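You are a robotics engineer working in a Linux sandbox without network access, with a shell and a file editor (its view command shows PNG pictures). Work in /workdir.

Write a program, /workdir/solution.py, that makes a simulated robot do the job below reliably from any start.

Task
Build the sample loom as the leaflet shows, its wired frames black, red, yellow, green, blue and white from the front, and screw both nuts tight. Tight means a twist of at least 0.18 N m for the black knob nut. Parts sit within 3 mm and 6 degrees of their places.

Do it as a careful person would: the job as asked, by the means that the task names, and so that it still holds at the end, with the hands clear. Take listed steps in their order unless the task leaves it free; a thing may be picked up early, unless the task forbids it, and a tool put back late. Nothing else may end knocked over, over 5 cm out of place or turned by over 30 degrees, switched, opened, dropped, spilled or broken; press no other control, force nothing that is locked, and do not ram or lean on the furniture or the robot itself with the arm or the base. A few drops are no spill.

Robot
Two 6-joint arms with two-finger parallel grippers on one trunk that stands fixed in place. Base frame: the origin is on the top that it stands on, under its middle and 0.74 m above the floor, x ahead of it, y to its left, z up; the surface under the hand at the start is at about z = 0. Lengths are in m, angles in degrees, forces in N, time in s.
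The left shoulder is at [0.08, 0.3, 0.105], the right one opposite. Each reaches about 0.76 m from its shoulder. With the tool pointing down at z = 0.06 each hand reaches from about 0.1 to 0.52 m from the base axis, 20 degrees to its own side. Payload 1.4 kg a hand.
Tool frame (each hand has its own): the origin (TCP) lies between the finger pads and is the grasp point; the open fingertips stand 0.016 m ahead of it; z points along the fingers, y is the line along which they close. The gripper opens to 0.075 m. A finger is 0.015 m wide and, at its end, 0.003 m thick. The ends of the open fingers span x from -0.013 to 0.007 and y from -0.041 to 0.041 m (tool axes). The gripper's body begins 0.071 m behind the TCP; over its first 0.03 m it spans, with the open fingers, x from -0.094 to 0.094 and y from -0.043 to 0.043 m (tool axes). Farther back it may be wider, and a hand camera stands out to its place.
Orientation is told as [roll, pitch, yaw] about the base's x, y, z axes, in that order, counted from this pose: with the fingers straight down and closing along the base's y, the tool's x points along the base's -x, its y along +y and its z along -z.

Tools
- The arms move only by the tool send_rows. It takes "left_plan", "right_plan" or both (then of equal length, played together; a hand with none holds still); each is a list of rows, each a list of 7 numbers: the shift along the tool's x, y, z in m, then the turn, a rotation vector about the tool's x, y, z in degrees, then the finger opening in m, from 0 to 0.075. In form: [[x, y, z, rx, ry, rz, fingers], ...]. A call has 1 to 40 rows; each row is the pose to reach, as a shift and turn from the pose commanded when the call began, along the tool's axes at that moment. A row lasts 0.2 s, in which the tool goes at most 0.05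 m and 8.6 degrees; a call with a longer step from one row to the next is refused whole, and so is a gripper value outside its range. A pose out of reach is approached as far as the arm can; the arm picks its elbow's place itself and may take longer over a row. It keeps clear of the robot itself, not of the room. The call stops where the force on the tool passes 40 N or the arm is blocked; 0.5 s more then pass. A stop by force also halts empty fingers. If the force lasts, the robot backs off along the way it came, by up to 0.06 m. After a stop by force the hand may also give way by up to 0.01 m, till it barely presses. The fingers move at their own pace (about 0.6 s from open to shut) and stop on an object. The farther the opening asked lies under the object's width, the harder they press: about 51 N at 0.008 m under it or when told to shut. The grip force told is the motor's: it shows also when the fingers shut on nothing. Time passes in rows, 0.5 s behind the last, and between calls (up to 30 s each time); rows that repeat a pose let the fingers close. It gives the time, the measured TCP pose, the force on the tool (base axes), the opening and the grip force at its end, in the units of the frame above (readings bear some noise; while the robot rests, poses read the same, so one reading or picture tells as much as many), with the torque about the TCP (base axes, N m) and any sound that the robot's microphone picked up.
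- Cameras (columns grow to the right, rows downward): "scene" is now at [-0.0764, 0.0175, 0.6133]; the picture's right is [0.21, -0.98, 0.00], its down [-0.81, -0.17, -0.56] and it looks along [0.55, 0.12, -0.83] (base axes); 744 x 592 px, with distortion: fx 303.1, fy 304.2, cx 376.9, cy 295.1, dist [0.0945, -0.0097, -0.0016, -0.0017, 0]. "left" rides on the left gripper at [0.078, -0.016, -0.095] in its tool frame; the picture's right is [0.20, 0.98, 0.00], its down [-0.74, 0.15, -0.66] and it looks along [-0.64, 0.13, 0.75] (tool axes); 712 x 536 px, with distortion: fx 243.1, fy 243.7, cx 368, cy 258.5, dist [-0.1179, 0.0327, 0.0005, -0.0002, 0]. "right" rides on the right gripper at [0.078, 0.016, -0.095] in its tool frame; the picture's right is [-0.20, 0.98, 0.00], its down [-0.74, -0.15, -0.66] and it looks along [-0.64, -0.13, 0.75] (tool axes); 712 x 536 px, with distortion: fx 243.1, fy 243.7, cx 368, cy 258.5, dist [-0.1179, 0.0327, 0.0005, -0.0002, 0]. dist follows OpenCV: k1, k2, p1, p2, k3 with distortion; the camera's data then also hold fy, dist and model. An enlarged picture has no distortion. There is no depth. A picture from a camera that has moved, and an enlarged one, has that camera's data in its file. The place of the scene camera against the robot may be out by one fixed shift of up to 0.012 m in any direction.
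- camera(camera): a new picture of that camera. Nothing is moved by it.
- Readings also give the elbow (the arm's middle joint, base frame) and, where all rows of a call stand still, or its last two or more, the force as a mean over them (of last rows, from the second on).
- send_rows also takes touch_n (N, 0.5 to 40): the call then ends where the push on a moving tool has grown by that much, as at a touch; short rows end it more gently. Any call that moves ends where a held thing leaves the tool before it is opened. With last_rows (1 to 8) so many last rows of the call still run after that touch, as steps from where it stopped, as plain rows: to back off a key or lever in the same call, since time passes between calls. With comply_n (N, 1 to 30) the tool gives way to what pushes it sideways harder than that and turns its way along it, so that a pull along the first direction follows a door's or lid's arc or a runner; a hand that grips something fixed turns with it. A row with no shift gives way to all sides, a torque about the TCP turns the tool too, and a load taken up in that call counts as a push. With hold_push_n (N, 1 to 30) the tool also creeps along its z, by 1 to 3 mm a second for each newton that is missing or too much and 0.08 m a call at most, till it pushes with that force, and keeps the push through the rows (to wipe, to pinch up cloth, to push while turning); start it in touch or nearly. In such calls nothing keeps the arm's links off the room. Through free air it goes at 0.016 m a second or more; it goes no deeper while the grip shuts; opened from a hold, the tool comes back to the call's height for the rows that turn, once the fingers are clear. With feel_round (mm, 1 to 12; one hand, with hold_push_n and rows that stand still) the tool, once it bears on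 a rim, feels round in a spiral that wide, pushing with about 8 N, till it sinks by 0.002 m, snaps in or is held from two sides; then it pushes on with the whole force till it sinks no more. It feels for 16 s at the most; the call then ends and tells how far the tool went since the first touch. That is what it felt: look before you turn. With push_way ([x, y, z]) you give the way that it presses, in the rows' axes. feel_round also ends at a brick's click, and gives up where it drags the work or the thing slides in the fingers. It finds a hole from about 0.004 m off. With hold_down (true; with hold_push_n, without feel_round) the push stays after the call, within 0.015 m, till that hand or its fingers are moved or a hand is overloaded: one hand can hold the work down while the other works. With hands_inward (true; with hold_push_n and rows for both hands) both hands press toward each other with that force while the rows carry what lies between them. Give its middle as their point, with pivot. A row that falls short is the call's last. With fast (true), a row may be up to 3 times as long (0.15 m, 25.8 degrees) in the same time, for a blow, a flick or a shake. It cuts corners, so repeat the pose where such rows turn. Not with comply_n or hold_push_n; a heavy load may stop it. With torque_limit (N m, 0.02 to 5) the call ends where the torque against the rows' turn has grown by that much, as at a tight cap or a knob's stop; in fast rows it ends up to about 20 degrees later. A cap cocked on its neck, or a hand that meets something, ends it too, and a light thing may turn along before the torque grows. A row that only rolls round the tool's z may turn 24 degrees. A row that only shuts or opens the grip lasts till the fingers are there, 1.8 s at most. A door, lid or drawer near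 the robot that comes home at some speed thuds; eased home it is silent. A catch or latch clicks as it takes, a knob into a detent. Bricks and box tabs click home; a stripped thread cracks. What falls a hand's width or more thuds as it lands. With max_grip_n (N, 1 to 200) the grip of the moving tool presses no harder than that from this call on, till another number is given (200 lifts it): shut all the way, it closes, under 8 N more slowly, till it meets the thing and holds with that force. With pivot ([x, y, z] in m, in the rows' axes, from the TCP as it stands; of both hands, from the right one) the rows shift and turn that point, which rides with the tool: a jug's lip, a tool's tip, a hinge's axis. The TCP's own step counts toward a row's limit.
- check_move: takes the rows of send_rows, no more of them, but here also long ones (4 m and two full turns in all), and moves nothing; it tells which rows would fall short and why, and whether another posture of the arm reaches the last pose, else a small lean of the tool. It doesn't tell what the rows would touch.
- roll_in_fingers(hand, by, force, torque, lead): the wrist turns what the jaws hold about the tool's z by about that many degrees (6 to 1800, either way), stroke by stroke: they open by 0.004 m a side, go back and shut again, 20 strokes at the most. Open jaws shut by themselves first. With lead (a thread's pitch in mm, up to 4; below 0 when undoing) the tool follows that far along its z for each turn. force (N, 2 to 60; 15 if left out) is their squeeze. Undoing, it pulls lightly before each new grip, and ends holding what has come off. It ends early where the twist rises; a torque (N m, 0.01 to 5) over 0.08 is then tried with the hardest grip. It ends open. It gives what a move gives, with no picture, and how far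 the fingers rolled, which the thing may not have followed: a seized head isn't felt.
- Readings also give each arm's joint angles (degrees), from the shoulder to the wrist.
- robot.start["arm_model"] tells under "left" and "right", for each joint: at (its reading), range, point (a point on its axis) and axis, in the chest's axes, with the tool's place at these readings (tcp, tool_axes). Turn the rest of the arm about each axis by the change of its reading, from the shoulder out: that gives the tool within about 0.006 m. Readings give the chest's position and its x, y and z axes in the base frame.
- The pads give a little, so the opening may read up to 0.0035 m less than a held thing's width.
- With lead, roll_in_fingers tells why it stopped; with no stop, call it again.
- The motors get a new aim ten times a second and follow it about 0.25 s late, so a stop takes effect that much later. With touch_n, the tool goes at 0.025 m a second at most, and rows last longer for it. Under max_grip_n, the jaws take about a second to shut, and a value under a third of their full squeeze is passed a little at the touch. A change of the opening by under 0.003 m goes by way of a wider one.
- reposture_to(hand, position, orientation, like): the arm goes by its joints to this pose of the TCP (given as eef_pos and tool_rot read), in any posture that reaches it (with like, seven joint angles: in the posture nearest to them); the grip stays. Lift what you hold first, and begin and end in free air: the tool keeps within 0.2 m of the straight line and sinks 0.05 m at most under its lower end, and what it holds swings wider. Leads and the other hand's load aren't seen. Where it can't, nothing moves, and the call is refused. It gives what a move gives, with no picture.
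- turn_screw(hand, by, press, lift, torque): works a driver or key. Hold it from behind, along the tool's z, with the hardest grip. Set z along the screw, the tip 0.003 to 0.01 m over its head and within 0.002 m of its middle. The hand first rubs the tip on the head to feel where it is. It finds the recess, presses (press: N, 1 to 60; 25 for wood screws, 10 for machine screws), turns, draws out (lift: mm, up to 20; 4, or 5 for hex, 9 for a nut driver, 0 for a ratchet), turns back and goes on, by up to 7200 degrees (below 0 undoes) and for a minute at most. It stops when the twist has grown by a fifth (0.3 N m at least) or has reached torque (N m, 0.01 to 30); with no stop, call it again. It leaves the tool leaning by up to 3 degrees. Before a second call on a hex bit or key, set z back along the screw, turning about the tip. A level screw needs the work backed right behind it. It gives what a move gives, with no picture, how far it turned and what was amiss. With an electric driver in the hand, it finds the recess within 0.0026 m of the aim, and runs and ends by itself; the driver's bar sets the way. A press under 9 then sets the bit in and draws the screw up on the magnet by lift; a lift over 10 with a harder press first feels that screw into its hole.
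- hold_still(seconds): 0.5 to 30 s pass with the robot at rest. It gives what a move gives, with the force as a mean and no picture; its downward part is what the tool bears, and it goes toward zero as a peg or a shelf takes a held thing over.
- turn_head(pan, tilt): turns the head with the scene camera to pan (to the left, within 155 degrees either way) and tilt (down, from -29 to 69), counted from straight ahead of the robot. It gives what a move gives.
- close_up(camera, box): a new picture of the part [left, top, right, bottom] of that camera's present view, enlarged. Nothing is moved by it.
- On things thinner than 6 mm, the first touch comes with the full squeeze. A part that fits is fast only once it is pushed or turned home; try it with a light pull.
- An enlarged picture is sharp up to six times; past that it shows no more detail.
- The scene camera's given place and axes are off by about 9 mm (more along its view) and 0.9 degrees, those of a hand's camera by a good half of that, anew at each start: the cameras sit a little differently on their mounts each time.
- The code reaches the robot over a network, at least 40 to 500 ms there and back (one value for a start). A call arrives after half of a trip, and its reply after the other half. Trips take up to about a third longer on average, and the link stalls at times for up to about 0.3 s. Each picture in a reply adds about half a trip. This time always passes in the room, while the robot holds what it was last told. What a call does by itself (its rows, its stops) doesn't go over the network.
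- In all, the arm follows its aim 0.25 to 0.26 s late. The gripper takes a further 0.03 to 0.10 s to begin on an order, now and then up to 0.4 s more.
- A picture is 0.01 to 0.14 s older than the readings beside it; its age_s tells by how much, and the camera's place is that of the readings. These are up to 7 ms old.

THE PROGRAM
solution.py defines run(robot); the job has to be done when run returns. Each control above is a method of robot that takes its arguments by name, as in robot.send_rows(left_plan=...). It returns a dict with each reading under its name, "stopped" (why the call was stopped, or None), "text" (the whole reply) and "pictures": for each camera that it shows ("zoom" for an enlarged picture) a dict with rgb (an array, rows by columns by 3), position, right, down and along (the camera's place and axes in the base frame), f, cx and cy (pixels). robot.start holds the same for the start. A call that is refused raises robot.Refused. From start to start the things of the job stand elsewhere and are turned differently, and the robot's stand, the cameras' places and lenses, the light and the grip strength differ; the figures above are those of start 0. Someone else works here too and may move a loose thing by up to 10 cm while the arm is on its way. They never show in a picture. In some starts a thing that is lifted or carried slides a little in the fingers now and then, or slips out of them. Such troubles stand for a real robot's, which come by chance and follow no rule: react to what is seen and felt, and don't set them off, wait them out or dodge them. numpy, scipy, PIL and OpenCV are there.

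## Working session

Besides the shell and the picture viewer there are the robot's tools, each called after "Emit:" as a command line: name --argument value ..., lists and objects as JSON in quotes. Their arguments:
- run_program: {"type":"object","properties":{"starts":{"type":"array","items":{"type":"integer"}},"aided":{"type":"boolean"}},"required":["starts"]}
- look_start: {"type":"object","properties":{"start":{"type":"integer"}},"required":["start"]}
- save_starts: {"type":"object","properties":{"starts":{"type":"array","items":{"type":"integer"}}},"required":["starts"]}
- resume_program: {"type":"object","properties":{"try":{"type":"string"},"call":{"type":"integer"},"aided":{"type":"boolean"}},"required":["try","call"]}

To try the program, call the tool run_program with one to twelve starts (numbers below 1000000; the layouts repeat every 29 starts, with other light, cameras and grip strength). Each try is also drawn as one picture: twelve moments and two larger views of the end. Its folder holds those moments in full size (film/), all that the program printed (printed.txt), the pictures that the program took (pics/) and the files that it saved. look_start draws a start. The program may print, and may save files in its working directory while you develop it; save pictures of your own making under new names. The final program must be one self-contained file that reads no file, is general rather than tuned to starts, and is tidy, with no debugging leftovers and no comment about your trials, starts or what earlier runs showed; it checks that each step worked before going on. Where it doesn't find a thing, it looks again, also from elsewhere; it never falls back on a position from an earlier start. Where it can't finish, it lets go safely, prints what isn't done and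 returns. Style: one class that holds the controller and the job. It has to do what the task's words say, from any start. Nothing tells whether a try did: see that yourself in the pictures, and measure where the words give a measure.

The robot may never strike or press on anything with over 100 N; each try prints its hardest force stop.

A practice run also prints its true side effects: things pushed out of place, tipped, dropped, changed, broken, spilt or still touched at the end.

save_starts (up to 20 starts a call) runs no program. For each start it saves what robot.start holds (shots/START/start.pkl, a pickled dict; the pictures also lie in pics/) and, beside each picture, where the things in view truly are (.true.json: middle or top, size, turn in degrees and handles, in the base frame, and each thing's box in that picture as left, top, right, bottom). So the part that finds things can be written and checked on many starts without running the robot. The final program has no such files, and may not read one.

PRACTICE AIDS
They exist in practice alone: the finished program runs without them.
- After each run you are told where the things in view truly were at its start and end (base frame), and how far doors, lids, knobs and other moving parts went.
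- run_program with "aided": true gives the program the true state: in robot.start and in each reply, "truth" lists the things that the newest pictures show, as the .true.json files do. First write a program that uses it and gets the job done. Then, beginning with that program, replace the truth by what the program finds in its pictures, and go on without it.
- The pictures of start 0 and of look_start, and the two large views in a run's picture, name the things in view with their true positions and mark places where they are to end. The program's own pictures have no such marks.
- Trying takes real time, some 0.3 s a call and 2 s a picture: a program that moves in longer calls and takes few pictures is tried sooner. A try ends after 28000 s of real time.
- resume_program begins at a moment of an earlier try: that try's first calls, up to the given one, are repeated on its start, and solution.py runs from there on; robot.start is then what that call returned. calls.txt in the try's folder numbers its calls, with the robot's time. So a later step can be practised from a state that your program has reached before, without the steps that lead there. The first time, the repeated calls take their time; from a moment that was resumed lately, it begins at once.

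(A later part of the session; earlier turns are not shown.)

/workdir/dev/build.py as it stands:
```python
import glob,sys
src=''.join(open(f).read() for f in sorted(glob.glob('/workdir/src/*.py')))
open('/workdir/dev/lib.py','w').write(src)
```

```bash
cd /workdir; cat src/h_look.py src/i_plan.py
```

```text
    def calibrate_mounts(self):
        """Finds how each camera sits on its hand by the open fingers in the first pictures."""
        for arm in self.arms:
            self.see(self.lenses[arm.hand], arm.fingers)

    def overview(self):
        """Enlarged pictures of the whole table from the head, with both arms out of the way."""
        for arm in self.arms:
            self.park(arm)
        centres, half = [np.array([0.36, y, 0]) for y in (-0.26, 0.17, 0.6)], np.array([0.33, 0.23])
        corners = np.array([(x, y, 0) for x in BOTH for y in BOTH]) * np.r_[half + [0, 0.04], 0]
        return [(self.photograph(self.head, centre + corners, 0), centre, half) for centre in centres]

    def look_from(self, arm, centre, earlier=()):
        """Brings a hand's camera over a place, from another side than in the earlier pictures. Returns a picture or None."""
        self.take_up(arm)
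        way = centre[:2] - FOOT[arm.hand][:2]
        yaw, back, z, tilt = np.array(list(itertools.product(
            range(-90, 91, 30), (0, 0.06, 0.12, 0.18, 0.24), (0.19, 0.23), (-15, 0, 10, 20, 30)))).T
        bearing = np.arctan2(way[1], way[0]) / DEG + yaw
        tools = tool_pose(centre * [1, 1, 0] - rot('z', bearing)[..., 0] * back[:, None] + np.outer(z, [0, 0, 1]), bearing, tilt)
        joints, cameras = self.postures(arm, tools), tools @ arm.camera.T
        sight = unit(centre - cameras[:, :3, 3])
        aimed = (sight * (cameras @ offset(roll=14))[:, :3, 2]).sum(1)
        cost = sight[:, 2] - 3 * aimed + np.linalg.norm(centre - cameras[:, :3, 3], axis=1) + np.abs(yaw) / 1000
        for shot in earlier:
            cost += 0.8 * np.exp(7 * (sight @ unit(centre - place_of(shot.camera)[:3, 3]) - 1))
        balls = np.vstack(hand_balls(arm.camera.T, OPEN))
        cost[(leeway(joints) < 4) | (self.room(arm, joints, balls, self.obstacles(arm)) < 0.02)] = np.inf
        if np.isinf(cost.min()):
            return None
        if arm.load is None:
            arm.opening = OPEN
        self.travel(arm, joints[cost.argmin()])
        return self.photograph(arm.camera, centre + SURROUNDINGS, 0)

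    def freeze(self, shot):
        """Fixes a picture's camera and scenery as they stand now, so that it stays true when the arms move on."""
        self.see(shot, [body for body in self.things if among(body, self.marks) or body.name in ('rack', 'stand')])
        shot.camera = make_body(shot.camera.name, place_of(shot.camera))
        shot.scenery = [make_body(body.name, place_of(body), body.shape) for body in self.scenery()]
        return shot

    def look_round(self, centre):
        """Pictures of a place from the head and, from several sides, from the hands."""
        for arm in self.arms:
            self.park(arm)
        shots = [self.freeze(self.photograph(self.head, centre + SURROUNDINGS, 0))]
        near, far = self.arms[::1 if centre[1] > 0 else -1]
        for arm in [far] * int(abs(centre[1]) < 0.25) + [near] * 4:
            shot = self.look_from(arm, centre, shots) if len(shots) < 5 else None
            shots += [self.freeze(shot)] if shot else []
        return shots

    def add_thing(self, name):
        body = self.track(make_body(name, pose(), self.kit[name]), np.zeros((6, 6)))
        body.seat, body.seated, body.missed = None, False, []
        return body

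    def search(self, views, any_turn=False):
        """Looks for the things that are lost, and takes in those that show."""
        for body in list(self.lost):
            if self.find(body, views, any_turn):
                self.lost = [b for b in self.lost if b is not body]
                self.things.append(body)
                if body.name == 'full rack':
                    self.name_frames(body, min(views, key=lambda view: np.linalg.norm(view[1] - body.T[:3, 3]))[0])

    def name_frames(self, rack, shot):
        rack.name, rack.shape = 'rack', self.kit['rack']
        places = [rack.T @ offset(x=x, z=6) for x in RACK_SLOTS]
        for name, T in zip(name_colours(np.array([top_colour(shot, T) for T in places])), places):
            self.things.append(self.add_thing(name))
            self.put(self.things[-1], T, spread([0.4, 1.5, 0.3], [0.3, 1.2, 0.3]), rack)

    def hunt(self, wanted):
        """Looks for lost things from the head and then from the hands, until none of the wanted names is lost."""
        def missing():
            return [body for body in self.lost if body.name in wanted]

        if missing():
            views = self.overview()
            self.search(views)
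            if missing():
                self.search(views, True)
        last = [body.T[:3, 3] for body in missing() if body.T[:3, 3].any()]
        hidden = [place_of(body)[:3, 3] + [0.06, 0.08, 0] for body in self.things if body.name in ('side', 'base', 'rack')]
        grid = [np.array([x, y, 0]) for y in (0.6, 0.4, 0.15, -0.15, -0.4) for x in (0.22, 0.45)]
        for centre in last + hidden + grid:
            if missing():
                shot = self.look_from(self.arms[int(centre[1] < 0)], centre)
                if shot is not None:
                    self.search([(shot, centre * [1, 1, 0], np.array([0.15, 0.15]))], True)
        if missing():
            raise Setback('not found: ' + ', '.join(body.name for body in missing()))

    def survey(self):
        """Finds the kit, then shows the base to each hand, which tells how that arm's readings are off."""
        self.hunt(('base', 'full rack', 'side'))
        for arm in reversed(self.arms):
            earlier = []
            while shot := self.look_from(arm, self.base.T[:3, 3], earlier):
                if self.see(shot, [self.base], 0.42):
                    break
                earlier.append(self.freeze(shot))
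                if len(earlier) == 3:
                    self.lose(self.base)
                    raise Setback('the base is not where it was')

    def first_move(self):
        """Lifts both hands clear of what may stand under them, before anything is known."""
        for arm in self.arms:
            swing, T = rot('z', arm.joints[0]), arm.tool.T
            high = pose(T[:3, 3] + swing @ [-0.015, 0, 0.085], swing @ rot('y', -20) @ swing.T @ T[:3, :3])
            self.follow(arm, self.postures(arm, rows_between(T, [raised(T, 0.015), high], 0.016)), False)

    def inspect(self, arm, part, enough, doubt):
        """Takes a close look at a part. Returns whether it is about where it was thought to be."""
        around = carry(place_of(part), part.shape.balls[:, :3])
        return self.see(self.photograph(arm.camera, self.in_view(arm.camera, around), 25), [part], enough, doubt)

    def in_view(self, camera, points):
        shown = in_picture(self.lenses[camera.name], pixels(self.lenses[camera.name], points))
        return points[shown] if shown.any() else points

    def look_at(self, arm, part, doubt=None):
        """Measures a part against the loom with a hand's camera and the head's. Returns whether each of them showed."""
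        own = carry(place_of(part), part.shape.balls[:, :3])
        near = np.vstack([carry(place_of(body), body.shape.balls[:, :3]) for body in self.marks])
        near = near[np.linalg.norm(near[:, None] - own[::3], axis=2).min(1) < 0.06]
        loom_seen = part_seen = False
        for camera in (arm.camera, self.head):
            shot = self.photograph(camera, self.in_view(camera, np.vstack([own, near])))
            loom_seen |= self.see(shot, self.marks, 0.4, spread([6, 6, 0], [0, 0, 2]))
            part_seen |= self.see(shot, [part], 0.32, None if part_seen else doubt)
        return loom_seen, part_seen

    def watch(self, job):
        """Finds how the held part stands to the loom."""
        self.expect_slip(job, 0.3)
        loom_seen, part_seen = self.look_at(job.arm, job.part)
        if not loom_seen:
            self.lose(self.base)
            raise Setback('the base is not where it was')
        return part_seen or self.inspect(job.arm, job.part, 0.35, WIDE_SLIP)

    # ------------------------------------------------------------ planning

    def posture_costs(self, arm, stations, opening, obstacles):
        """What each of many ways to stand costs; a way is a tool pose in each of the stations."""
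        joints = self.postures(arm, np.array(stations))
        spare = leeway(joints).min(0)
        costs = np.where(spare > 0, 0.12 * np.maximum(0, 20 - spare) + 0.3 * np.maximum(0, 7 - spare), np.inf)
        costs += 0.1 * np.maximum(0, 42 + BEND - joints[..., 2].min(0))
        for shunned in arm.shunned:
            costs += 1.5 * np.exp(-(joint_distance(joints, shunned).min(0) / 0.04) ** 2)
        fingers, housing = hand_balls(arm.camera.T, opening)
        own_foot = [(self.kit['foot'], pose(FOOT[arm.hand]))]
        for tools, postures in zip(stations, joints):
            kept = np.flatnonzero(costs < np.inf)
            if len(kept):
                wide = self.room(arm, postures[kept], housing, obstacles) / MM
                close = np.minimum(clearance(tools[kept], fingers, obstacles, False), clearance(tools[kept], fingers, []) + 0.004) / MM
                own = np.minimum(clearance(tools[kept], np.vstack([fingers[::4], housing]), own_foot, False),
                                 upper_arm_gap(arm.hand, postures[kept], housing)) / MM
                trunk = np.linalg.norm(carry(tools[kept], np.vstack([fingers, housing])[:, :3]) - TRUNK, axis=-1).min(1) / MM
                crowded = np.maximum(0, [14 - wide, 5 - wide, 4 - close, 45 - own, 88 - trunk]).T @ [0.08, 0.4, 0.2, 0.04, 0.07]
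                costs[kept] += np.where((wide > 1) & (close > -0.5), crowded, np.inf)
        return costs

    def plan(self, part, start, seat, stations):
        """The best arm and grip to take a part from the start through the stations, told from its seat; or None."""
        turns, turn_costs = symmetries(part.name)
        best = None
        for arm in self.arms:
            obstacles = [(body.shape, place_of(body)) for body in self.things if body is not part]
            for grip in make_grips(part.name, part.shape, arm.camera.T):
                held = (turns[:, None] @ grip.tools).reshape(-1, 4, 4)
                tools = start @ held
                rises = height_to_clear(tools, part.shape, start)
                taking = self.posture_costs(arm, [tools, withdrawn(tools, rises / 2), withdrawn(tools, rises)],
                                            grip.width + 0.009, obstacles).reshape(len(turns), -1) + turn_costs[:, None]
                if np.isinf(taking.min()):
                    continue
                ways = [seat @ station @ held for station in stations]
                ways.append(withdrawn(ways[-1], height_to_clear(ways[-1], part.shape, seat) - 0.01))
                giving = self.posture_costs(arm, ways, grip.width + 0.004, obstacles) + self.blindness(arm, part, held)
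                giving = giving.reshape(len(turns), -1) + turn_costs[:, None]
                costs = grip.costs + taking.min(0) + giving.min(0) + 0.2 * arm.parked
                k = costs.argmin()
                if costs[k] < (best.cost if best else np.inf):
                    first, second = turns[taking[:, k].argmin()], turns[giving[:, k].argmin()]
                    best = SimpleNamespace(arm=arm, part=part, origin=start, cost=costs[k], width=grip.width, tries=0,
                                           grip=first @ grip.tools[k], hold=second @ grip.tools[k], turn=first @ inverse(second))
        return best

    def blindness(self, arm, part, tools):
        """A cost for the ends of a held part that the hand's camera would not see."""
        low, high = part.shape.low, part.shape.high
        ends = np.diag(np.arange(3) == np.argmax(high - low)) @ np.array([low, high]).T * 0.87
        ends = ends.T + [0, 0, low[2]]
        lens = self.lenses[arm.hand]
        spots = pixels(lens, carry(inverse(tools @ arm.camera.T), ends), pose())
        return 0.7 * (~in_picture(lens, spots, 25)).sum(1)

    def widest(self, job, tools, most):
        """How wide the fingers can open at the tool poses without coming near other things."""
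        obstacles = self.obstacles(job.arm, job.part)
        for extra in np.arange(most, 0.005, -0.002):
            fingers = hand_balls(job.arm.camera.T, job.width + extra)[0]
            if min(clearance(tools, fingers, obstacles, False).min() - 0.003, clearance(tools, fingers, []).min()) > 0:
                break
        return min(OPEN, job.width + extra)
```

```bash
cd /workdir; cat src/j_job.py
```

```text
    # ------------------------------------------------------------ taking and giving

    def lose(self, part):
        if among(part, self.things):
            part.T, part.parent, part.seat = place_of(part), None, None
            self.things = [body for body in self.things if body is not part]
            self.lost.append(part)

    def pick(self, job):
        arm, part, focus = job.arm, job.part, inverse(job.grip)
        self.take_up(arm)
        tool = place_of(part) @ job.grip
        rise = height_to_clear(tool, part.shape, place_of(part))
        arm.opening = self.widest(job, withdrawn(np.array([tool] * 2), [0, 0.012]), 0.024)
        self.travel(arm, self.postures(arm, withdrawn(tool, rise)))
        self.loosen(part, spread([1.5, 1.5, 0.2], [0.2, 0.2, 1.5]))
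        if not self.inspect(arm, part, 0.36, spread([8, 8, 4], [3, 3, 6])):
            self.lose(part)
            raise Setback('it is not where it was')
        self.job = job
        self.settle(arm, withdrawn(place_of(part) @ job.grip, rise) @ focus, focus, sizes(2, 1.5))
        self.glide(arm, [withdrawn(place_of(part) @ job.grip, 0.003)], 8)
        if not self.inspect(arm, part, 0.33, spread([5, 5, 2], [2, 2, 4])):
            self.lose(part)
            raise Setback('it is not between the fingers')
        self.settle(arm, place_of(part), focus, sizes(1, 0.8))
        slip = gap(pose(), inverse(arm.tool.T) @ place_of(part) @ job.grip) * SLIDES
        self.set_fingers(arm, 0, max_grip_n=200)
        arm.least = max(0.002, job.width - 0.005)
        if not arm.least < arm.width < job.width + 0.003:
            part.missed.append(place_of(part)[:3, 3])
            self.lose(part)
            raise Setback('the fingers did not close on it')
        self.put(part, arm.tool.T @ nudge(slip) @ focus, spread([1.5, 0.3, 1.5], [0.5, 2, 0.5]), arm.tool)
        arm.load, part.lever, part.seat, part.missed = part, adjoint(job.grip), None, []
        self.glide(arm, [raised(arm.tool.T, 0.03)], 6)
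        self.check_load(job)

    def check_load(self, job):
        """Finds how the part sits in the hand now."""
        self.expect_slip(job, 0.6)
        self.inspect(job.arm, job.part, 0.35, WIDE_SLIP)

    def release(self, job, parent):
        arm, part = job.arm, job.part
        self.set_fingers(arm, self.widest(job, withdrawn(np.array([arm.tool.T] * 2), [0, 0.012]), 0.016))
        self.put(part, place_of(part), spread(1.5, 1.2), parent)
        arm.load = None

    def withdraw(self, job):
        """Takes the open hand up and away from a part."""
        self.job = None
        rise = height_to_clear(job.arm.tool.T, job.part.shape, place_of(job.part)) - 0.008
        self.glide(job.arm, [withdrawn(job.arm.tool.T, rise)], 6, False)

    def free_spots(self, part, near):
        """Poses in which a part would stand on the table clear of everything else, the nearest to a place first."""
        steps = np.arange(-0.18, 0.19, 0.03)
        places = near[:2] + np.array(sorted(itertools.product(steps, steps), key=np.linalg.norm))
        places = places[(np.abs(places - [0.33, 0.15]) < [0.18, 0.52]).all(1)]
        spots = pose(np.c_[places, np.full(len(places), part.shape.rest)][:, None], rot('z', np.arange(0, 360, 20))).reshape(-1, 4, 4)
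        others = [(body.shape, place_of(body)) for body in self.things if body is not part]
        return spots[clearance(spots, part.shape.balls[::5], others, False) > 0.022]

    def set_down(self, job):
        """Stands the held part on a free spot of the table."""
        arm, part = job.arm, job.part
        tools = self.free_spots(part, job.origin[:3, 3]) @ inverse(part.T)
        costs = self.posture_costs(arm, [tools, raised(tools, 0.03)], job.width + 0.012, self.obstacles(arm))
        costs += 8 * np.linalg.norm(tools[:, :2, 3] - job.origin[:2, 3], axis=1)
        if np.isinf(costs.min(initial=np.inf)):
            raise Setback('no free spot to set it down')
        tool = tools[costs.argmin()]
        self.travel(arm, self.postures(arm, raised(tool, 0.03)))
        self.glide(arm, [raised(tool, 0.008), raised(tool, -0.003)], 3, False)
        self.release(job, None)
        self.withdraw(job)

    # ------------------------------------------------------------ fitting

    def seat_of(self, job):
        """Where the part belongs; what lies across the side frames goes by where these really stand."""
        if job.part.name in ('side', 'rail', 'nut'):
            return self.base.T @ job.seat
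        x, _, z = job.seat[:3, 3]
        right, left = sorted((carry(side.T, np.array([(x, 0, z - 0.016)]))[0] for side in self.marks[1:3]), key=lambda p: p[1])
        middle = np.r_[(left + right)[:2] / 2, z]
        return self.base.T @ pose(middle, rot('z', np.arctan2(right[0] - left[0], left[1] - right[1]) / DEG))

    def error(self, job, station):
        """The step from where the held part is to a station."""
        return gap(place_of(job.part) @ job.turn, self.seat_of(job) @ station)

    def end_errors(self, job):
        """How far each of the part's two ends is from where it belongs."""
        ends = np.outer(BOTH, {'side': (0.11, 0, 0), 'nut': (0, 0.01, 0)}.get(job.part.name, (0, 0.071, 0)))
        return carry(inverse(self.seat_of(job)) @ place_of(job.part) @ job.turn, ends) - ends

    def shortfall(self, job):
        return self.end_errors(job)[:, 2].max()

    def tool_at(self, job, station):
        return self.seat_of(job) @ station @ inverse(job.part.T @ job.turn)

    def far_end(self, job, axis):
        """The end of the part, along an axis of the base, that the hand's camera looks toward."""
        return 1 if place_of(job.arm.camera)[:3, 2] @ self.base.T[:3, axis] > 0 else -1

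    def line_up(self, job, station, tolerance, focus=pose()):
        """Looks and corrects until the held part is at a station, judged at a point of the part."""
        for _ in range(4):
            if not self.watch(job):
                raise Setback('the part does not show against the loom')
            before, goal = job.arm.read, self.seat_of(job) @ station @ focus
            if (np.abs(gap(place_of(job.part) @ job.turn @ focus, goal)) > tolerance).any():
                self.settle(job.arm, goal, job.part.T @ job.turn @ focus, 0.85 * tolerance)
            if joint_distance(job.arm.read, before) < 0.003:
                return

    def slide(self, job, stations, pace=2.0):
        """Leads the held part through stations where it may touch the loom."""
        self.glide(job.arm, [self.tool_at(job, station) for station in stations], pace, False)

    def descend(self, job, stations):
        """Goes down through stations in short moves; a part that is held up is rubbed about under a light push."""
        for station in stations:
            self.slide(job, [station], 4)
            if self.error(job, station)[2] < -HELD_UP:
                level = raised(station, -self.error(job, station)[2] - 0.005)
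                self.slide(job, [level @ offset(x, y, yaw=yaw) for x, y, yaw in RUB] + [station])
            if self.error(job, station)[2] < -HELD_UP:
                break
        self.measure(job)

    def measure(self, job):
        self.expect_shifts(job)
        self.watch(job)

    def expect_slip(self, job, slip):
        """A held part can slide and turn between the pads; every other way they bring it back to the middle."""
        kept = 0.6 + 0.4 * SLIDES
        job.part.T = nudge(gap(pose(), job.part.T @ job.grip) * kept) @ inverse(job.grip)
        self.fade(job.part, kept, spread([slip, 0.25, slip], [0.4, 1.6 * slip, 0.4]))

    def expect_shifts(self, job):
        """Touching may have shifted the base, the side frames in their grooves and the part in the fingers."""
        self.loosen(self.base, spread([1, 1, 0], [0, 0, 0.3]))
        self.loosen(job.arm.tool, spread(0.5, 0.1))
        self.expect_slip(job, 0.8)
        for side in self.marks[1:3]:
            self.put(side, self.base.T @ side.seat, SIDE_PLAY, self.base)

    def stations(self, name, seat):
        """The poses, told from its seat, that a part's way has to allow for."""
        if name == 'side':
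            lean = 7 * np.sign(seat[1, 3])
            return [offset(z=32, roll=lean), offset(z=15, roll=lean), offset()]
        if name == 'nut':
            return [offset(z=28, yaw=STROKE / 2), offset(z=12, yaw=STROKE / 2), offset(z=6), offset(yaw=-STROKE / 2)]
        return [offset(z=ENTRY[name] + 15), offset(z=ENTRY[name] / 2), offset()]

    def lower_side(self, job):
        """One corner goes into the groove first and is slid against its walls; the rest follows it down."""
        out, end = np.sign(job.seat[1, 3]), self.far_end(job, 0)
        corner = offset(x=124 * end, y=-6 * out)

        def station(back, aside, z, roll, pitch):
            return corner @ offset(-back * end, aside * out, z, roll * out, pitch * end) @ inverse(corner)

        self.line_up(job, station(5, 3, 14, 7, 4), sizes([1.5, 1, 1.5], [1.2, 0.8, 0.4]))
        self.slide(job, [station(5, 3, 6.5, 7, 4), station(5, -3.5, 6, 7, 4), station(5, -1.5, -1, 3, 4),
                         station(-2.5, -0.5, -1, 2, 4)])
        self.measure(job)
        self.slide(job, [station(-1.5, 0, -1, 1, 2), station(-0.5, 0, -2, 0, 0)], 3)
        self.measure(job)
        if self.shortfall(job) > SEATED:
            self.slide(job, [offset(x * end, y, -2, yaw=yaw) for x, y, yaw in RUB] + [offset(z=-2)])
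            self.measure(job)

    def lower_beam(self, job):
        self.line_up(job, offset(z=ENTRY[job.part.name] + 3), sizes([0.7, 1, 1.5], [1, 6, 0.4]))
        self.descend(job, [offset(z=z) for z in (37, 27, 18, 10, -1.5)])

    def lower_across(self, job):
        """One end goes into its notch first and is moved up to its side frame, which leaves room for the other.

        The outermost frames have a tall tooth on one side only, and are led down along it.
        """
        entry, end = ENTRY[job.part.name], self.far_end(job, 1)
        inward = -np.sign(job.seat[0, 3]) * (job.part.name in ('black', 'white'))
        self.line_up(job, offset(y=-4 * end, z=entry + 10, roll=-4 * end), sizes([0.7, 1.2, 1.5], [0.8, 1.2, 0.4]))
        self.slide(job, [offset(y=y * end, z=entry - 0.5, roll=-4 * end) for y in (-4, 2.5)])
        inside = offset(0.5 * inward, 0.7 * end, entry - 12)
        self.descend(job, [inside])
        if self.shortfall(job) > inside[2, 3] + 0.006:
            raise Setback('it did not enter the notches')
        self.descend(job, [offset(2 * inward * (z > 40), z=z, pitch=-inward * (z > 40))
                           for z in (57, 45, 30, 14, -1.5) if z < entry - 18])

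    def lower_rail(self, job):
        """One hole goes over its stud first; the other follows as the rail is brought level."""
        end = self.far_end(job, 1)
        hole = offset(y=STUD * end)

        def station(z, roll):
            return hole @ offset(z=z, roll=-roll * end) @ inverse(hole)

        self.line_up(job, station(26.5, 2.5), sizes([0.45, 0.45, 1], [0.6, 1.5, 0.25]), hole)
        self.slide(job, [station(18.5, 2.5)])
        self.measure(job)
        if (inverse(self.seat_of(job)) @ place_of(job.part) @ job.turn @ hole)[2, 3] > 0.0225:
            raise Setback('the first hole missed its stud')
        self.line_up(job, station(18, 2.5), sizes([0.45, 1.5, 1.2], [0.8, 1.5, 0.4]), inverse(hole))
        self.descend(job, [station(15, 0.3), station(7, 0), offset(z=-1.5)])

    def lower_nut(self, job):
        """The nut is set on the stud and turned under a light push, which lets it find the thread."""
        self.line_up(job, offset(z=16, yaw=STROKE / 2), sizes([0.5, 0.5, 1], [1, 1, 5]))
        self.slide(job, [offset(z=z, yaw=STROKE / 2) for z in (11, 6)])
        self.slide(job, [offset(z=5.5, yaw=yaw) for yaw in np.linspace(STROKE / 2, -STROKE / 2, 11)], 9)
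        self.measure(job)

    def confirm(self, job):
        """Looks at a part that was let go, and takes it as fitted if it lies in its seat."""
        part = job.part
        self.loosen(self.base, spread([1, 1, 0], [0, 0, 0.3]))
        if not self.look_at(job.arm, part, spread(5, 4))[1]:
            self.park(job.arm)
            self.put(part, self.seat_of(job) @ inverse(job.turn), spread(2, 2), self.base)
            if not self.look_at(job.arm, part)[1]:
                raise Setback('it does not show in its seat')
        if (np.abs(self.end_errors(job)) > [0.003, 0.004, SEATED]).any():
            raise Setback('it does not lie in its seat')
        part.seated = True
        self.put(part, self.seat_of(job), SIDE_PLAY, self.base)
        self.marks += [part] * (part.name in ('side', 'rail'))

    # ------------------------------------------------------------ screwing

    def tool_round(self, job, yaw, push=0.0):
        """The tool's pose at a nut that is on its stud."""
        return pose(place_of(job.part)[:3, 3], self.base.T[:3, :3]) @ offset(z=-push, yaw=yaw) @ job.hold

    def turn_to(self, job, start, end, push=0.0, free=False):
        yaws = np.linspace(start, end, int(abs(end - start) / 7.4) + 2)[1:]
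        self.glide(job.arm, [self.tool_round(job, yaw, push) for yaw in yaws], 22, free)

    def twist(self, job):
        """The torque with which the nut holds against the hand, as the motors feel it."""
        hand = job.arm.hand
        lever = job.arm.tool.T[:3, 3] - place_of(job.part)[:3, 3]
        return (self.reply[hand + '_ft_torque'] + np.cross(lever, self.reply[hand + '_wrist_force']))[2]

    def nut_height(self, job):
        return job.part.T[2, 3] - job.seat[2, 3]

    def reach_nut(self, job):
        """Brings the open fingers round a nut that is on its stud already."""
        self.take_up(job.arm)
        job.arm.opening = job.width + 0.02
        self.travel(job.arm, self.postures(job.arm, withdrawn(self.tool_round(job, -STROKE / 2), 0.035)))
        if not self.look_at_nut(job):
            self.lose(job.part)
            raise Setback('it is not on its stud')
        self.job = job
        self.glide(job.arm, [self.tool_round(job, -STROKE / 2)])

    def look_at_nut(self, job):
        self.loosen(self.base, spread([0.5, 0.5, 0], [0, 0, 0.3]))
        return self.look_at(job.arm, job.part, spread([0, 0, 3], 0))[1]

    def tighten(self, job):
        """Turns the nut in small steps with the full grip. Returns the yaw reached and whether it is tight."""
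        self.set_fingers(job.arm, 0, max_grip_n=200)
        yaw, firm = STROKE / 2, 0
        while firm < 2 and yaw > 0:
            self.turn_to(job, yaw, yaw - 2.5, 1.5)
            yaw -= 2.5
            twist = self.twist(job)
            firm += twist > TIGHT
            if twist < TIGHT / 2 and yaw <= STROKE / 2 - 5 and not firm:
                break
        return yaw, firm >= 2

    def screw_down(self, job):
        """Runs the nut down in strokes, with a grip so light that it slips when the nut meets the rail."""
        arm, nut, heights = job.arm, job.part, []
        self.put(nut, self.base.T @ raised(job.seat, self.nut_height(job)), spread([0.15, 0.15, 1], 0.3), self.base)
        for stroke in range(60):
            self.turn_to(job, -STROKE / 2, STROKE / 2, free=True)
            if stroke % 2 == 0:
                if not self.look_at_nut(job):
                    raise Setback('it does not show between the fingers')
                heights.append(self.nut_height(job))
            yaw, tight = self.tighten(job) if self.nut_height(job) < 0.0018 else (STROKE / 2, False)
            if not tight:
                self.set_fingers(arm, 0, max_grip_n=LIGHT_GRIP)
                self.turn_to(job, yaw, -STROKE / 2, 3 if self.nut_height(job) > 0.0075 else 0.5)
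            self.set_fingers(arm, job.width + 0.014, max_grip_n=200)
            if tight:
                nut.seated = True
                return self.withdraw(job)
            if len(heights) > 4 and heights[-5] - heights[-1] < 0.0008:
                break
            nut.T = raised(nut.T, -min(PITCH * STROKE / 360, max(0, self.nut_height(job))))
            self.loosen(nut, spread([0, 0, 0.3], 0))
        raise Setback('the nut does not run down')

    # ------------------------------------------------------------ the job

    def choose(self, name, seat):
        """Plans the next move of a part of that name; one that lies at this seat already goes before the others."""
        if name == 'warp' and self.lost:
            self.search(self.overview())
        self.hunt((name,))
        parts = [part for part in self.things if part.name == name and not part.seated]
        there = [part for part in parts if np.linalg.norm((self.base.T @ seat - place_of(part))[:3, 3]) < 0.03]
        jobs = [self.plan(part, place_of(part), self.base.T @ seat, self.stations(name, seat)) for part in there or parts]
        if not any(jobs):
            raise Setback('no grip reaches both the part and its place')
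        job = min(filter(None, jobs), key=lambda job: job.cost)
        job.seat = seat
        return job

    def fit_part(self, name, seat):
        self.hunt(('base',))
        job = self.job or self.choose(name, seat)
        if name == 'nut' and np.array_equal(job.part.seat, seat):
            self.reach_nut(job)
            return self.screw_down(job)
        if job.arm.load is None:
            self.pick(job)
        job.tries += 1
        self.travel(job.arm, self.postures(job.arm, self.tool_at(job, self.stations(name, seat)[0])))
        self.check_load(job)
        self.expect_shifts(job)
        {'side': self.lower_side, 'warp': self.lower_beam, 'cloth': self.lower_beam, 'rail': self.lower_rail,
         'nut': self.lower_nut}.get(name, self.lower_across)(job)
        if self.shortfall(job) > (0.0105 if name == 'nut' else SEATED):
            raise Setback('it does not go down')
        self.release(job, self.base)
        job.part.seat = seat
        if name == 'nut':
            return self.screw_down(job)
        self.withdraw(job)
        self.confirm(job)

    def recover(self):
        """After a setback, takes an empty hand away from what it was at, or a held part up out of the loom."""
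        job = self.job
        if job is None:
            return
        arm = job.arm
        if arm.load is not None and arm.width < arm.least:
            arm.load = None
            self.lose(job.part)
        if arm.load is None:
            self.set_fingers(arm, max(arm.opening, job.width + 0.012), max_grip_n=200)
            return self.withdraw(job)
        error = self.seat_of(job) @ self.stations(job.part.name, job.seat)[0] - place_of(job.part)
        if np.linalg.norm(error[:2, 3]) < 0.03 and error[2, 3] > 0.002:
            self.glide(arm, [raised(arm.tool.T, error[2, 3])], 5, False)
        if job.tries >= TRIES_PER_GRIP:
            arm.shunned.append(arm.joints)
            job.tries = 0
            self.set_down(job)

    def insist(self, what, action, *arguments):
        """Tries a step again after each setback."""
        for _ in range(ATTEMPTS):
            try:
                self.recover()
                return action(*arguments)
            except Setback as trouble:
                print(f'{what}: {trouble}')
        raise Setback(what)

    def leave(self):
        """Lets go of what is still held and takes both hands clear."""
        if self.job is not None:
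            self.set_down(self.job)
        for arm in self.arms:
            self.park(arm)

    def build(self):
        left = list(STEPS)
        try:
            self.insist('lifting the hands', self.first_move)
            self.insist('finding the kit', self.survey)
            while left:
                self.insist(left[0][0], self.fit_part, *left[0])
                left.pop(0)
        except Setback:
            print('Not done: ' + ', '.join(name for name, _ in left))
        try:
            self.insist('taking the hands clear', self.leave)
        except Setback:
            print('Not done: taking the hands clear')


def run(robot):
    LoomBuilder(robot).build()
```

```bash
cd /workdir; cat dev/dw.py dev/go.py dev/ed.py dev/dv.py dev/lg.sh dev/sb.sh; cat solution.py | head -40
```

```text
"""development wrapper: logs, overlays, state"""
import sys; sys.path.insert(0,'/workdir/dev')
from dv import *
import io, traceback, glob
DUMP=True
class Counted:
    def __init__(s,robot,n=0): s.r,s.n,s.start,s.Refused,s.truth=robot,n,robot.start,robot.Refused,None
    def __getattr__(s,name):
        f=getattr(s.r,name)
        def g(**k):
            s.n+=1
            r=f(**k)
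            if r.get('truth'): s.truth=r['truth']
            return r
        return g
class P(pickle.Pickler):
    def __init__(s,f,b): super().__init__(f); s.keys={id(v):k for k,v in b.kit.items()}; s.b=b; s.l={id(v.image) for v in b.lenses.values()}|{id(v.blurred) for v in b.lenses.values()}
    def persistent_id(s,o):
        if id(o) in s.keys: return ('kit',s.keys[id(o)])
        if o is s.b.kit: return ('allkit',0)
        if o is s.b.robot: return ('none',0)
        if id(o) in s.l: return ('none',0)
_KIT=None
class UP(pickle.Unpickler):
    def persistent_load(s,p):
        global _KIT
        if _KIT is None: _KIT=make_kit()
        return _KIT[p[1]] if p[0]=='kit' else _KIT if p[0]=='allkit' else None
def dump(b,extra,path):
    with open(path,'wb') as f: P(f,b).dump((b,extra))
def load(path):
    with open(path,'rb') as f: b,e=UP(f).load()
    if isinstance(e,dict) and 'shot' in e: e['shot'].image=e['shot'].image.astype('f4')
    return b,e
def f6(v): return '['+' '.join('%.1f'%x for x in v[:3]*1000)+' | '+' '.join('%.2f'%x for x in v[3:]/DEG)+']'
class Dev(LoomBuilder):
    def log(s,*a): print('%4d %6.1f'%(s.robot.n,s.reply.get('t',0)),*a,flush=True)
    def call(s,control,**k):
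        r=super().call(control,**k)
        s.reply=r={a:v for a,v in r.items() if a not in('pictures','truth')}
        h=k.get('hand') or ('left' if 'left_plan' in k else 'right')
        arm=s.arms[h=='right']
        rows=k.get(h+'_plan')
        s.log('   .',control,h,len(rows) if rows else '', {a:v for a,v in k.items() if a not in('left_plan','right_plan','hand','position','orientation','like')} or '','F',r[h+'_wrist_force'],'M',r[h+'_ft_torque'],'w',r[h+'_grip_width'],r[h+'_gripper_force'],'STOP '+str(r['stopped']) if r['stopped'] else '',*[(a,v) for a,v in r.items() if a not in s.usual and 'mean' not in a and 'allow' not in a and a not in('text','stopped')])
        return r
    def send(s,arm,poses,**k):
        ok=super().send(arm,poses,**k)
        s.log('      behind',joint_angles(arm.hand,arm.aim)-arm.read)
        return ok
    def see(s,shot,targets,enough=0.3,doubt=None):
        names='+'.join(t.name for t in targets); s.seen=getattr(s,'seen',0)+1
        tag='%04d_%d_%s_%s'%(s.robot.n,s.seen%10,shot.camera.name,names)
        if DUMP and isinstance(s.robot,Counted):
            os.makedirs('dbg',exist_ok=True)
            sh=SimpleNamespace(**vars(shot)); sh.image=shot.image.astype('u1'); sh.blurred={}
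            dump(s,dict(shot=sh,targets=targets,enough=enough,doubt=doubt),'dbg/'+tag+'.pkl')
        before=[inverse(place_of(shot.camera))@place_of(t) for t in targets]; res={}
        real=lib.fit
        def spy(*a,**k): r=real(*a,**k); res.setdefault('all',[]).append(r); return r
        lib.fit=spy; t0=time.process_time()
        try: ok=super().see(shot,targets,enough,doubt)
        finally: lib.fit=real
        r=res['all'][0]; wide='' if len(res['all'])<2 or res['all'][1] is None else 'wide %.2f'%res['all'][1].score
        s.log('  see',shot.camera.name,names,'OK' if ok else 'FAIL',None if r is None else 'score %.2f sup %.2f n %d'%(r.score,r.support,r.count),wide,f6(gap(before[0],inverse(place_of(shot.camera))@place_of(targets[0]))),'cpu %.1f'%(time.process_time()-t0))
        return ok
    def find(s,body,views,any_turn=False):
        ok=super().find(body,views,any_turn)
        s.log('  find',body.name,ok,body.T[:3,3]*1000 if ok else '', '%.1f'%heading(body.T) if ok else '')
        return ok
    def pick(s,job):
        s.log('PICK',job.part.name,job.arm.hand,'cost %.1f'%job.cost,'grip',job.hold[:3,3]*1000,job.hold[:3,2],job.hold[:3,1])
        return super().pick(job)
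    def watch(s,job):
        r=super().watch(job)
        T=place_of(job.part)@job.turn
        s.log(' at',f6(gap(s.seat_of(job),T)),'+-',f6(s.doubt(job.part,s.base,T)),'in hand',f6(gap(job.grip,inverse(job.part.T))))
        return r
    def settle(s,arm,goal,focus,tolerance):
        super().settle(arm,goal,focus,tolerance)
        s.log('  settled',f6(gap(goal,arm.tool.T@focus)))
    def fit_part(s,name,seat):
        i=[k for k,(n,T) in enumerate(STEPS) if n==name and np.allclose(T,seat)][0]; s.count=getattr(s,'count',0)+1
        s.mark('s%d_%d'%(i,s.count),i)
        try: return super().fit_part(name,seat)
        except Setback as e: s.log('SETBACK',name,e); raise
    def twist(s,job):
        r=super().twist(job); s.log('  twist %.2f'%r); return r
    def recover(s):
        try: return super().recover()
        except Setback as e: s.log('SETBACK in recover',e); raise
    def look_at(s,arm,part,doubt=None):
        r=super().look_at(arm,part,doubt)
        if part.parent is s.base: s.log(' lies',part.name,f6(gap(pose(),part.T)))
        return r
    def mark(s,label,extra=None):
        s.log('MARK',label)
        if isinstance(s.robot,Counted): dump(s,dict(n=s.robot.n,extra=extra),'state_%s.pkl'%label)
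def begin(robot,resume=None):
    if resume:
        b,e=load(resume); b.robot=Counted(robot,e['n']); b.sense({a:v for a,v in robot.start.items() if a not in('pictures','truth')})
        return b,e['extra']
    c=Counted(robot); b=Dev(c); b.usual=set(robot.start); b.reply={a:v for a,v in b.reply.items() if a not in('pictures','truth')}
    return b,None
def dump_shots(b,shots,part,centre,tag):
    os.makedirs('drops',exist_ok=True); out=[]
    for shot in shots:
        sh=SimpleNamespace(**vars(shot)); sh.image=shot.image.astype('u1'); sh.blurred={}; out.append(sh)
    dump(b,dict(shots=out,part=part,centre=centre,truth=getattr(b.robot,'truth',None),n=getattr(b.robot,'n',0)),'drops/%s.pkl'%tag)
class Dropper(Dev):
    """lets go of the load part of the way along its carry, to practise the recovery"""
    drop=None
    def follow(s,arm,path,free=True):
        if s.drop is not None and arm.load is not None and len(path)>10:
            k=max(1,int(len(path)*s.drop)); s.drop=None
            super().follow(arm,path[:k],free); s.log('DROP',arm.load.name,k,len(path),place_of(arm.load)[:3,3]*1000)
            s.set_fingers(arm,arm.width+0.025); s.set_fingers(arm,0)
            raise Setback('it slipped out of the fingers')
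        return super().follow(arm,path,free)
import sys
res=sys.argv[1] if len(sys.argv)>1 and sys.argv[1]!='-' else None
until=int(sys.argv[2]) if len(sys.argv)>2 else 15
open('/workdir/solution.py','w').write(f"""import sys; sys.path.insert(0,'/workdir/dev')
from dw import *
def run(robot):
    b,k=begin(robot,{('/workdir/runs/'+res) if res else None!r})
    try:
        if k is None: b.insist('rise',b.first_move); b.insist('survey',b.survey); k=0
        for i in range(k,{until}):
            b.insist(STEPS[i][0],b.fit_part,*STEPS[i])
        b.mark('end',{until})
        if {until}==15: b.insist('leave',b.leave)
    except Exception as e:
        b.mark('fail',k); print(traceback.format_exc()[-700:])
    print('\\n'*40+' '*3000)
""")
if res:
    sys.path.insert(0,'/workdir/dev'); from dw import *
    print('call',load('/workdir/runs/'+res)[1]['n'])
def sub(f,a,b,n=1):
    p='/workdir/src/'+f if not f.startswith('/') else f; s=open(p).read()
    assert s.count(a)>=1,(f,a)
    assert n==0 or s.count(a)==n,(f,a,s.count(a))
    open(p,'w').write(s.replace(a,b))
def cut(f,a,b,new):
    """replace from the start of a up to (not including) b"""
    p='/workdir/src/'+f; s=open(p).read()
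    assert s.count(a)==1,(f,a,s.count(a)); i=s.index(a); j=len(s) if b is None else s.index(b,i+1)
    open(p,'w').write(s[:i]+new+s[j:])
"""development wrapper"""
import sys; sys.path.insert(0,'/workdir/dev')
import pickle, time, os, json
from lib import *
import lib
from PIL import Image
np.set_printoptions(precision=2,suppress=True,linewidth=170)
U=np.r_[[1000]*3,[1/DEG]*3]
def draw(shot,targets,scenery,up=1,bright=1.):
    m=visible_edges(shot,targets,scenery,1,most=3000)
    im=cv2.resize(np.clip(shot.image*bright,0,255).astype('u1'),None,fx=up,fy=up,interpolation=cv2.INTER_CUBIC)
    for i,b in enumerate(targets):
        if not (m.owner==i).any(): continue
        for u in pixels(shot,carry(place_of(b),m.local[m.owner==i])):
            x,y=np.round((u+.5)*up-.5).astype(int); im[y:y+1+(up>1),x:x+1+(up>1)]=[(0,255,255),(255,0,255),(0,255,0),(255,255,0)][i%4]
    return im
def mont(ims,cols,out='/workdir/dev/a.png',f=1):
    w=max(i.shape[1] for i in ims);h=max(i.shape[0] for i in ims)
    W=np.zeros((h*((len(ims)+cols-1)//cols),w*cols,3),'u1')
    for k,i in enumerate(ims): W[(k//cols)*h:(k//cols)*h+i.shape[0],(k%cols)*w:(k%cols)*w+i.shape[1]]=i
    if f!=1: W=cv2.resize(W,None,fx=f,fy=f,interpolation=cv2.INTER_AREA)
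    Image.fromarray(W).save(out)
def truth(s):
    th={}
    for c in ['scene','left','right']:
        for t in json.load(open(f'/workdir/shots/{s%29}/pics/000_{c}.true.json'))['things']: th[(t['name'],tuple(t['centre']))]=t
    out=[]
    for t in th.values():
        n=t['name'];c=np.array(t['centre']);y=t['yaw']
        k={'loom base':'base','loom side frame':'side','cross bar':'bar','top rail':'rail','black knob nut':'nut','purple warp beam':'warp','bare cloth beam':'cloth'}.get(n,n.split()[0])
        if k in('base','side') or 'heddle' in n or 'reed' in n or 'raddle' in n: c[2]=t['foot_top_z'][0]
        T=pose(c,rot('z',y+90))
        if k=='base' and T[0,0]<0: T=T@pose(R=rot('z',180))
        out.append((k,T))
    y=[T for k,T in out if k=='yellow'][0]
    out+=[('rack',pose((y[0,3]+.0875,y[1,3],0))),('stand',pose((.355,y[1,3]+.59,0))),('leaflet',pose((y[0,3]+.0875+.103,y[1,3]+.353,0)))]
    return out
def start_number(): return int(os.getcwd().split('start')[-1].split('_')[0])
#!/bin/bash
# log between two calls: RUN FROM TO [pattern to drop]
sed 's/  ("[a-z]* joints allow.*//' /workdir/runs/$1/printed.txt | grep -v '^\s*$' | awk -v a=${2:-0} -v b=${3:-99999} '$1+0>=a && $1+0<=b' | grep -v -E "${4:-behind|send_rows [a-z]* 1  F}" | cut -c1-${5:-160}
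#!/bin/bash
for d in /workdir/runs/$1_start${2:-*}; do echo "== $(basename $d)"; grep -E 'SETBACK|STOP|Error|Setback:|reach|sound|heard' $d/printed.txt | grep -v '^[a-z]*: ' | sed 's/F \[.*\] w/w/' | cut -c1-${3:-170} | head -${4:-12}; done
import sys; sys.path.insert(0,'/workdir/dev')
from dw import *
def run(robot):
    b,k=begin(robot,None); b.__class__=Dropper
    s=start_number(); rng=np.random.default_rng(s)
    plan=[[-0.1],[0,-1],[0,-1],[0,1,-2,-8],[0,1,-3,-10],[0,1,2,-4,-7],[0,1,6,7,-12,-13],[0,1,6,-11,-3],[0,1,-9,-5]][s%9]
    try:
        b.insist('rise',b.first_move); b.insist('survey',b.survey)
        for i in plan:
            if i>=0: b.insist(STEPS[i][0],b.fit_part,*STEPS[i]); continue
            i=int(-i); b.drop=rng.uniform(0.35,1.0)
            b.job=None; job=b.choose(*STEPS[i])
            try: b.pick(job); b.travel(job.arm,b.postures(job.arm,b.tool_at(job,b.stations(*STEPS[i])[0])))
            except Setback as e: print(e)
            b.recover(); c=job.part.T[:3,3]*[1,1,0]+[0,0,0.04]
            dump_shots(b,b.look_round(c),job.part,c,job.part.name); b.lost=[x for x in b.lost if x is not job.part]
    except Exception as e:
        print(traceback.format_exc()[-900:])
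    print('\n'*40+' '*3000)
```

```bash
cd /workdir; dev/lg.sh 026_start138 60 100 'behind' 190 | head -70; python3 dev/build.py; cp dev/lib.py solution.py
```

```text
  60  139.9   see left base OK score 0.60 sup 0.60 n 834  [-0.2 -0.8 -0.2 | -0.16 0.12 -0.13] cpu 0.2
  60  139.9   see left side OK score 0.46 sup 0.47 n 730 wide 0.47 [-0.9 -1.3 1.7 | 0.43 0.25 -0.13] cpu 1.4
  61  139.9   see scene base OK score 0.59 sup 0.59 n 918  [-0.0 0.1 0.0 | -0.00 -0.02 0.06] cpu 0.1
  61  139.9   see scene side OK score 0.68 sup 0.69 n 600  [0.3 -0.0 -0.0 | 0.00 0.06 0.05] cpu 0.1
  61  139.9  lies side [0.5 -71.1 15.9 | -0.06 0.11 -0.24]
  61  139.9 MARK s1_2
  61  139.9 PICK side left cost 0.9 grip [ -3.8    0.   108.08] [ 0.42  0.   -0.91] [0. 1. 0.]
  62  148.8    . send_rows left 25  F [0.8, -1.4, 1.1] M [-0.01, 0.03, 0.03] w 0.0364 0.1 
  63  149.8    . reposture_to left   F [-0.2, -0.4, 0.4] M [-0.04, 0.03, 0.0] w 0.0364 0.2 
  64  149.8   see left side OK score 0.44 sup 0.45 n 744 wide 0.45 [-1.3 2.0 -2.7 | 0.12 0.63 -0.35] cpu 1.3
  65  152.5    . send_rows left 1  F [-0.5, -0.9, 0.2] M [-0.01, 0.01, 0.03] w 0.0364 0.1 
  65  152.5   settled [0.2 1.4 1.6 | 0.21 -0.41 0.24]
  66  154.7    . send_rows left 7  F [1.2, 0.6, 0.9] M [0.02, 0.02, 0.04] w 0.0364 0.1 
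  67  154.7   see left side OK score 0.47 sup 0.47 n 751 wide 0.47 [-0.5 -0.3 0.3 | 0.03 0.08 -0.06] cpu 0.7
  68  156.9    . send_rows left 1  F [-0.5, 0.4, -1.0] M [-0.01, -0.03, -0.01] w 0.0364 0.1 
  68  156.9   settled [0.4 0.1 -0.8 | 0.06 0.25 -0.19]
  69  158.3    . send_rows left 1 {'max_grip_n': 200} F [0.3, 0.0, 1.0] M [-0.02, 0.03, 0.02] w 0.0115 57.3 
  70  160.3    . send_rows left 6  F [-0.3, 0.1, -3.0] M [0.05, -0.02, -0.01] w 0.0115 56.9 
  71  160.3   see left side OK score 0.52 sup 0.52 n 635  [0.1 0.2 -0.0 | 0.05 0.02 0.23] cpu 0.2
  72  167.9    . send_rows left 28  F [0.8, -0.4, 0.2] M [-0.03, -0.01, -0.02] w 0.0122 0.0 
  73  169.1    . reposture_to left   F [-0.1, 0.1, -0.3] M [0.04, 0.01, 0.04] w 0.0 38.2 STOP stopped (left hand): the held thing left the tool; the commanded pose is now the measured one ('
  74  169.1   see left side FAIL score 0.18 sup 0.20 n 693 wide 0.29 [0.0 0.0 0.0 | 0.00 0.00 0.00] cpu 0.9
  75  169.1   see left base+side OK score 0.56 sup 0.56 n 941  [0.1 -0.1 0.4 | -0.28 0.12 -0.22] cpu 0.2
  75  169.1   see left side FAIL score 0.18 sup 0.19 n 688  [0.0 0.0 0.0 | 0.00 0.00 0.00] cpu 0.2
  76  169.1   see scene base+side OK score 0.58 sup 0.60 n 1630  [-0.1 -0.2 -0.0 | 0.00 0.00 0.10] cpu 0.2
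  76  169.1   see scene side FAIL score 0.20 sup 0.21 n 366  [0.0 0.0 0.0 | 0.00 0.00 0.00] cpu 0.1
  77  169.1   see left side FAIL score 0.18 sup 0.19 n 686 wide 0.30 [0.0 0.0 0.0 | 0.00 0.00 0.00] cpu 0.9
  77  169.1  at [-0.7 1.0 29.0 | 7.22 0.40 0.03] +- [3.3 1.0 1.1 | 0.50 1.68 0.51] in hand [-0.4 -0.0 0.9 | 0.03 0.24 0.04]
  77  169.1 SETBACK side the part does not show against the loom
  78  174.6    . send_rows left 1 {'max_grip_n': 200} F [-0.4, 0.3, 0.1] M [0.02, 0.01, 0.0] w 0.0241 0.1 
  79  177.0    . send_rows left 8  F [-0.8, 1.2, -2.0] M [0.02, -0.03, -0.05] w 0.0241 0.0 
  79  177.0 MARK s1_3
  80  185.9    . send_rows left 40  F [0.1, -1.9, -1.4] M [-0.01, -0.01, 0.02] w 0.0241 0.1 
  81  187.2    . send_rows left 3  F [0.6, 0.5, 0.3] M [0.01, 0.02, 0.04] w 0.0241 0.1 
  82  188.3    . reposture_to left   F [0.8, -1.7, -2.8] M [0.0, -0.02, 0.04] w 0.0241 0.1 
  85  188.3   find side False  
  85  188.3   find side False  
  86  203.2    . send_rows left 40  F [1.6, -0.6, 2.0] M [0.0, -0.03, -0.03] w 0.0745 0.0 
  87  204.2    . reposture_to left   F [-0.5, -0.2, -0.9] M [-0.02, 0.02, 0.01] w 0.0745 0.0 
  88  204.2   find side False  
  89  207.6    . send_rows left 5  F [2.9, -1.8, 1.2] M [-0.02, -0.01, -0.04] w 0.0745 0.0 
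  90  208.6    . reposture_to left   F [1.0, -0.3, 0.6] M [0.04, 0.01, 0.0] w 0.0745 0.1 
  91  208.6   find side False  
  92  219.0    . send_rows left 40  F [0.5, -0.5, -0.1] M [0.0, 0.01, -0.04] w 0.0745 0.1 
  93  220.0    . reposture_to left   F [0.2, -2.0, -1.5] M [0.02, 0.05, 0.02] w 0.0745 0.0 
  94  227.9    . send_rows right 35  F [-0.3, -1.2, -0.5] M [0.01, 0.01, -0.01] w 0.0749 0.0 
  95  228.9    . reposture_to right   F [1.3, 0.6, 0.8] M [0.0, 0.02, 0.01] w 0.0749 0.2 
  96  228.9   find side False  
  97  237.9    . send_rows right 35  F [-0.6, -1.2, 0.0] M [0.02, 0.0, 0.0] w 0.0749 0.2 
  98  238.9    . reposture_to right   F [0.3, 0.4, -0.6] M [-0.04, 0.0, 0.02] w 0.0749 0.0 
  99  247.4    . send_rows left 38  F [1.5, -0.1, 1.4] M [-0.01, 0.08, -0.01] w 0.0745 0.1 
 100  248.4    . reposture_to left   F [0.7, 0.5, 0.2] M [-0.03, 0.04, 0.0] w 0.0745 0.0 
```

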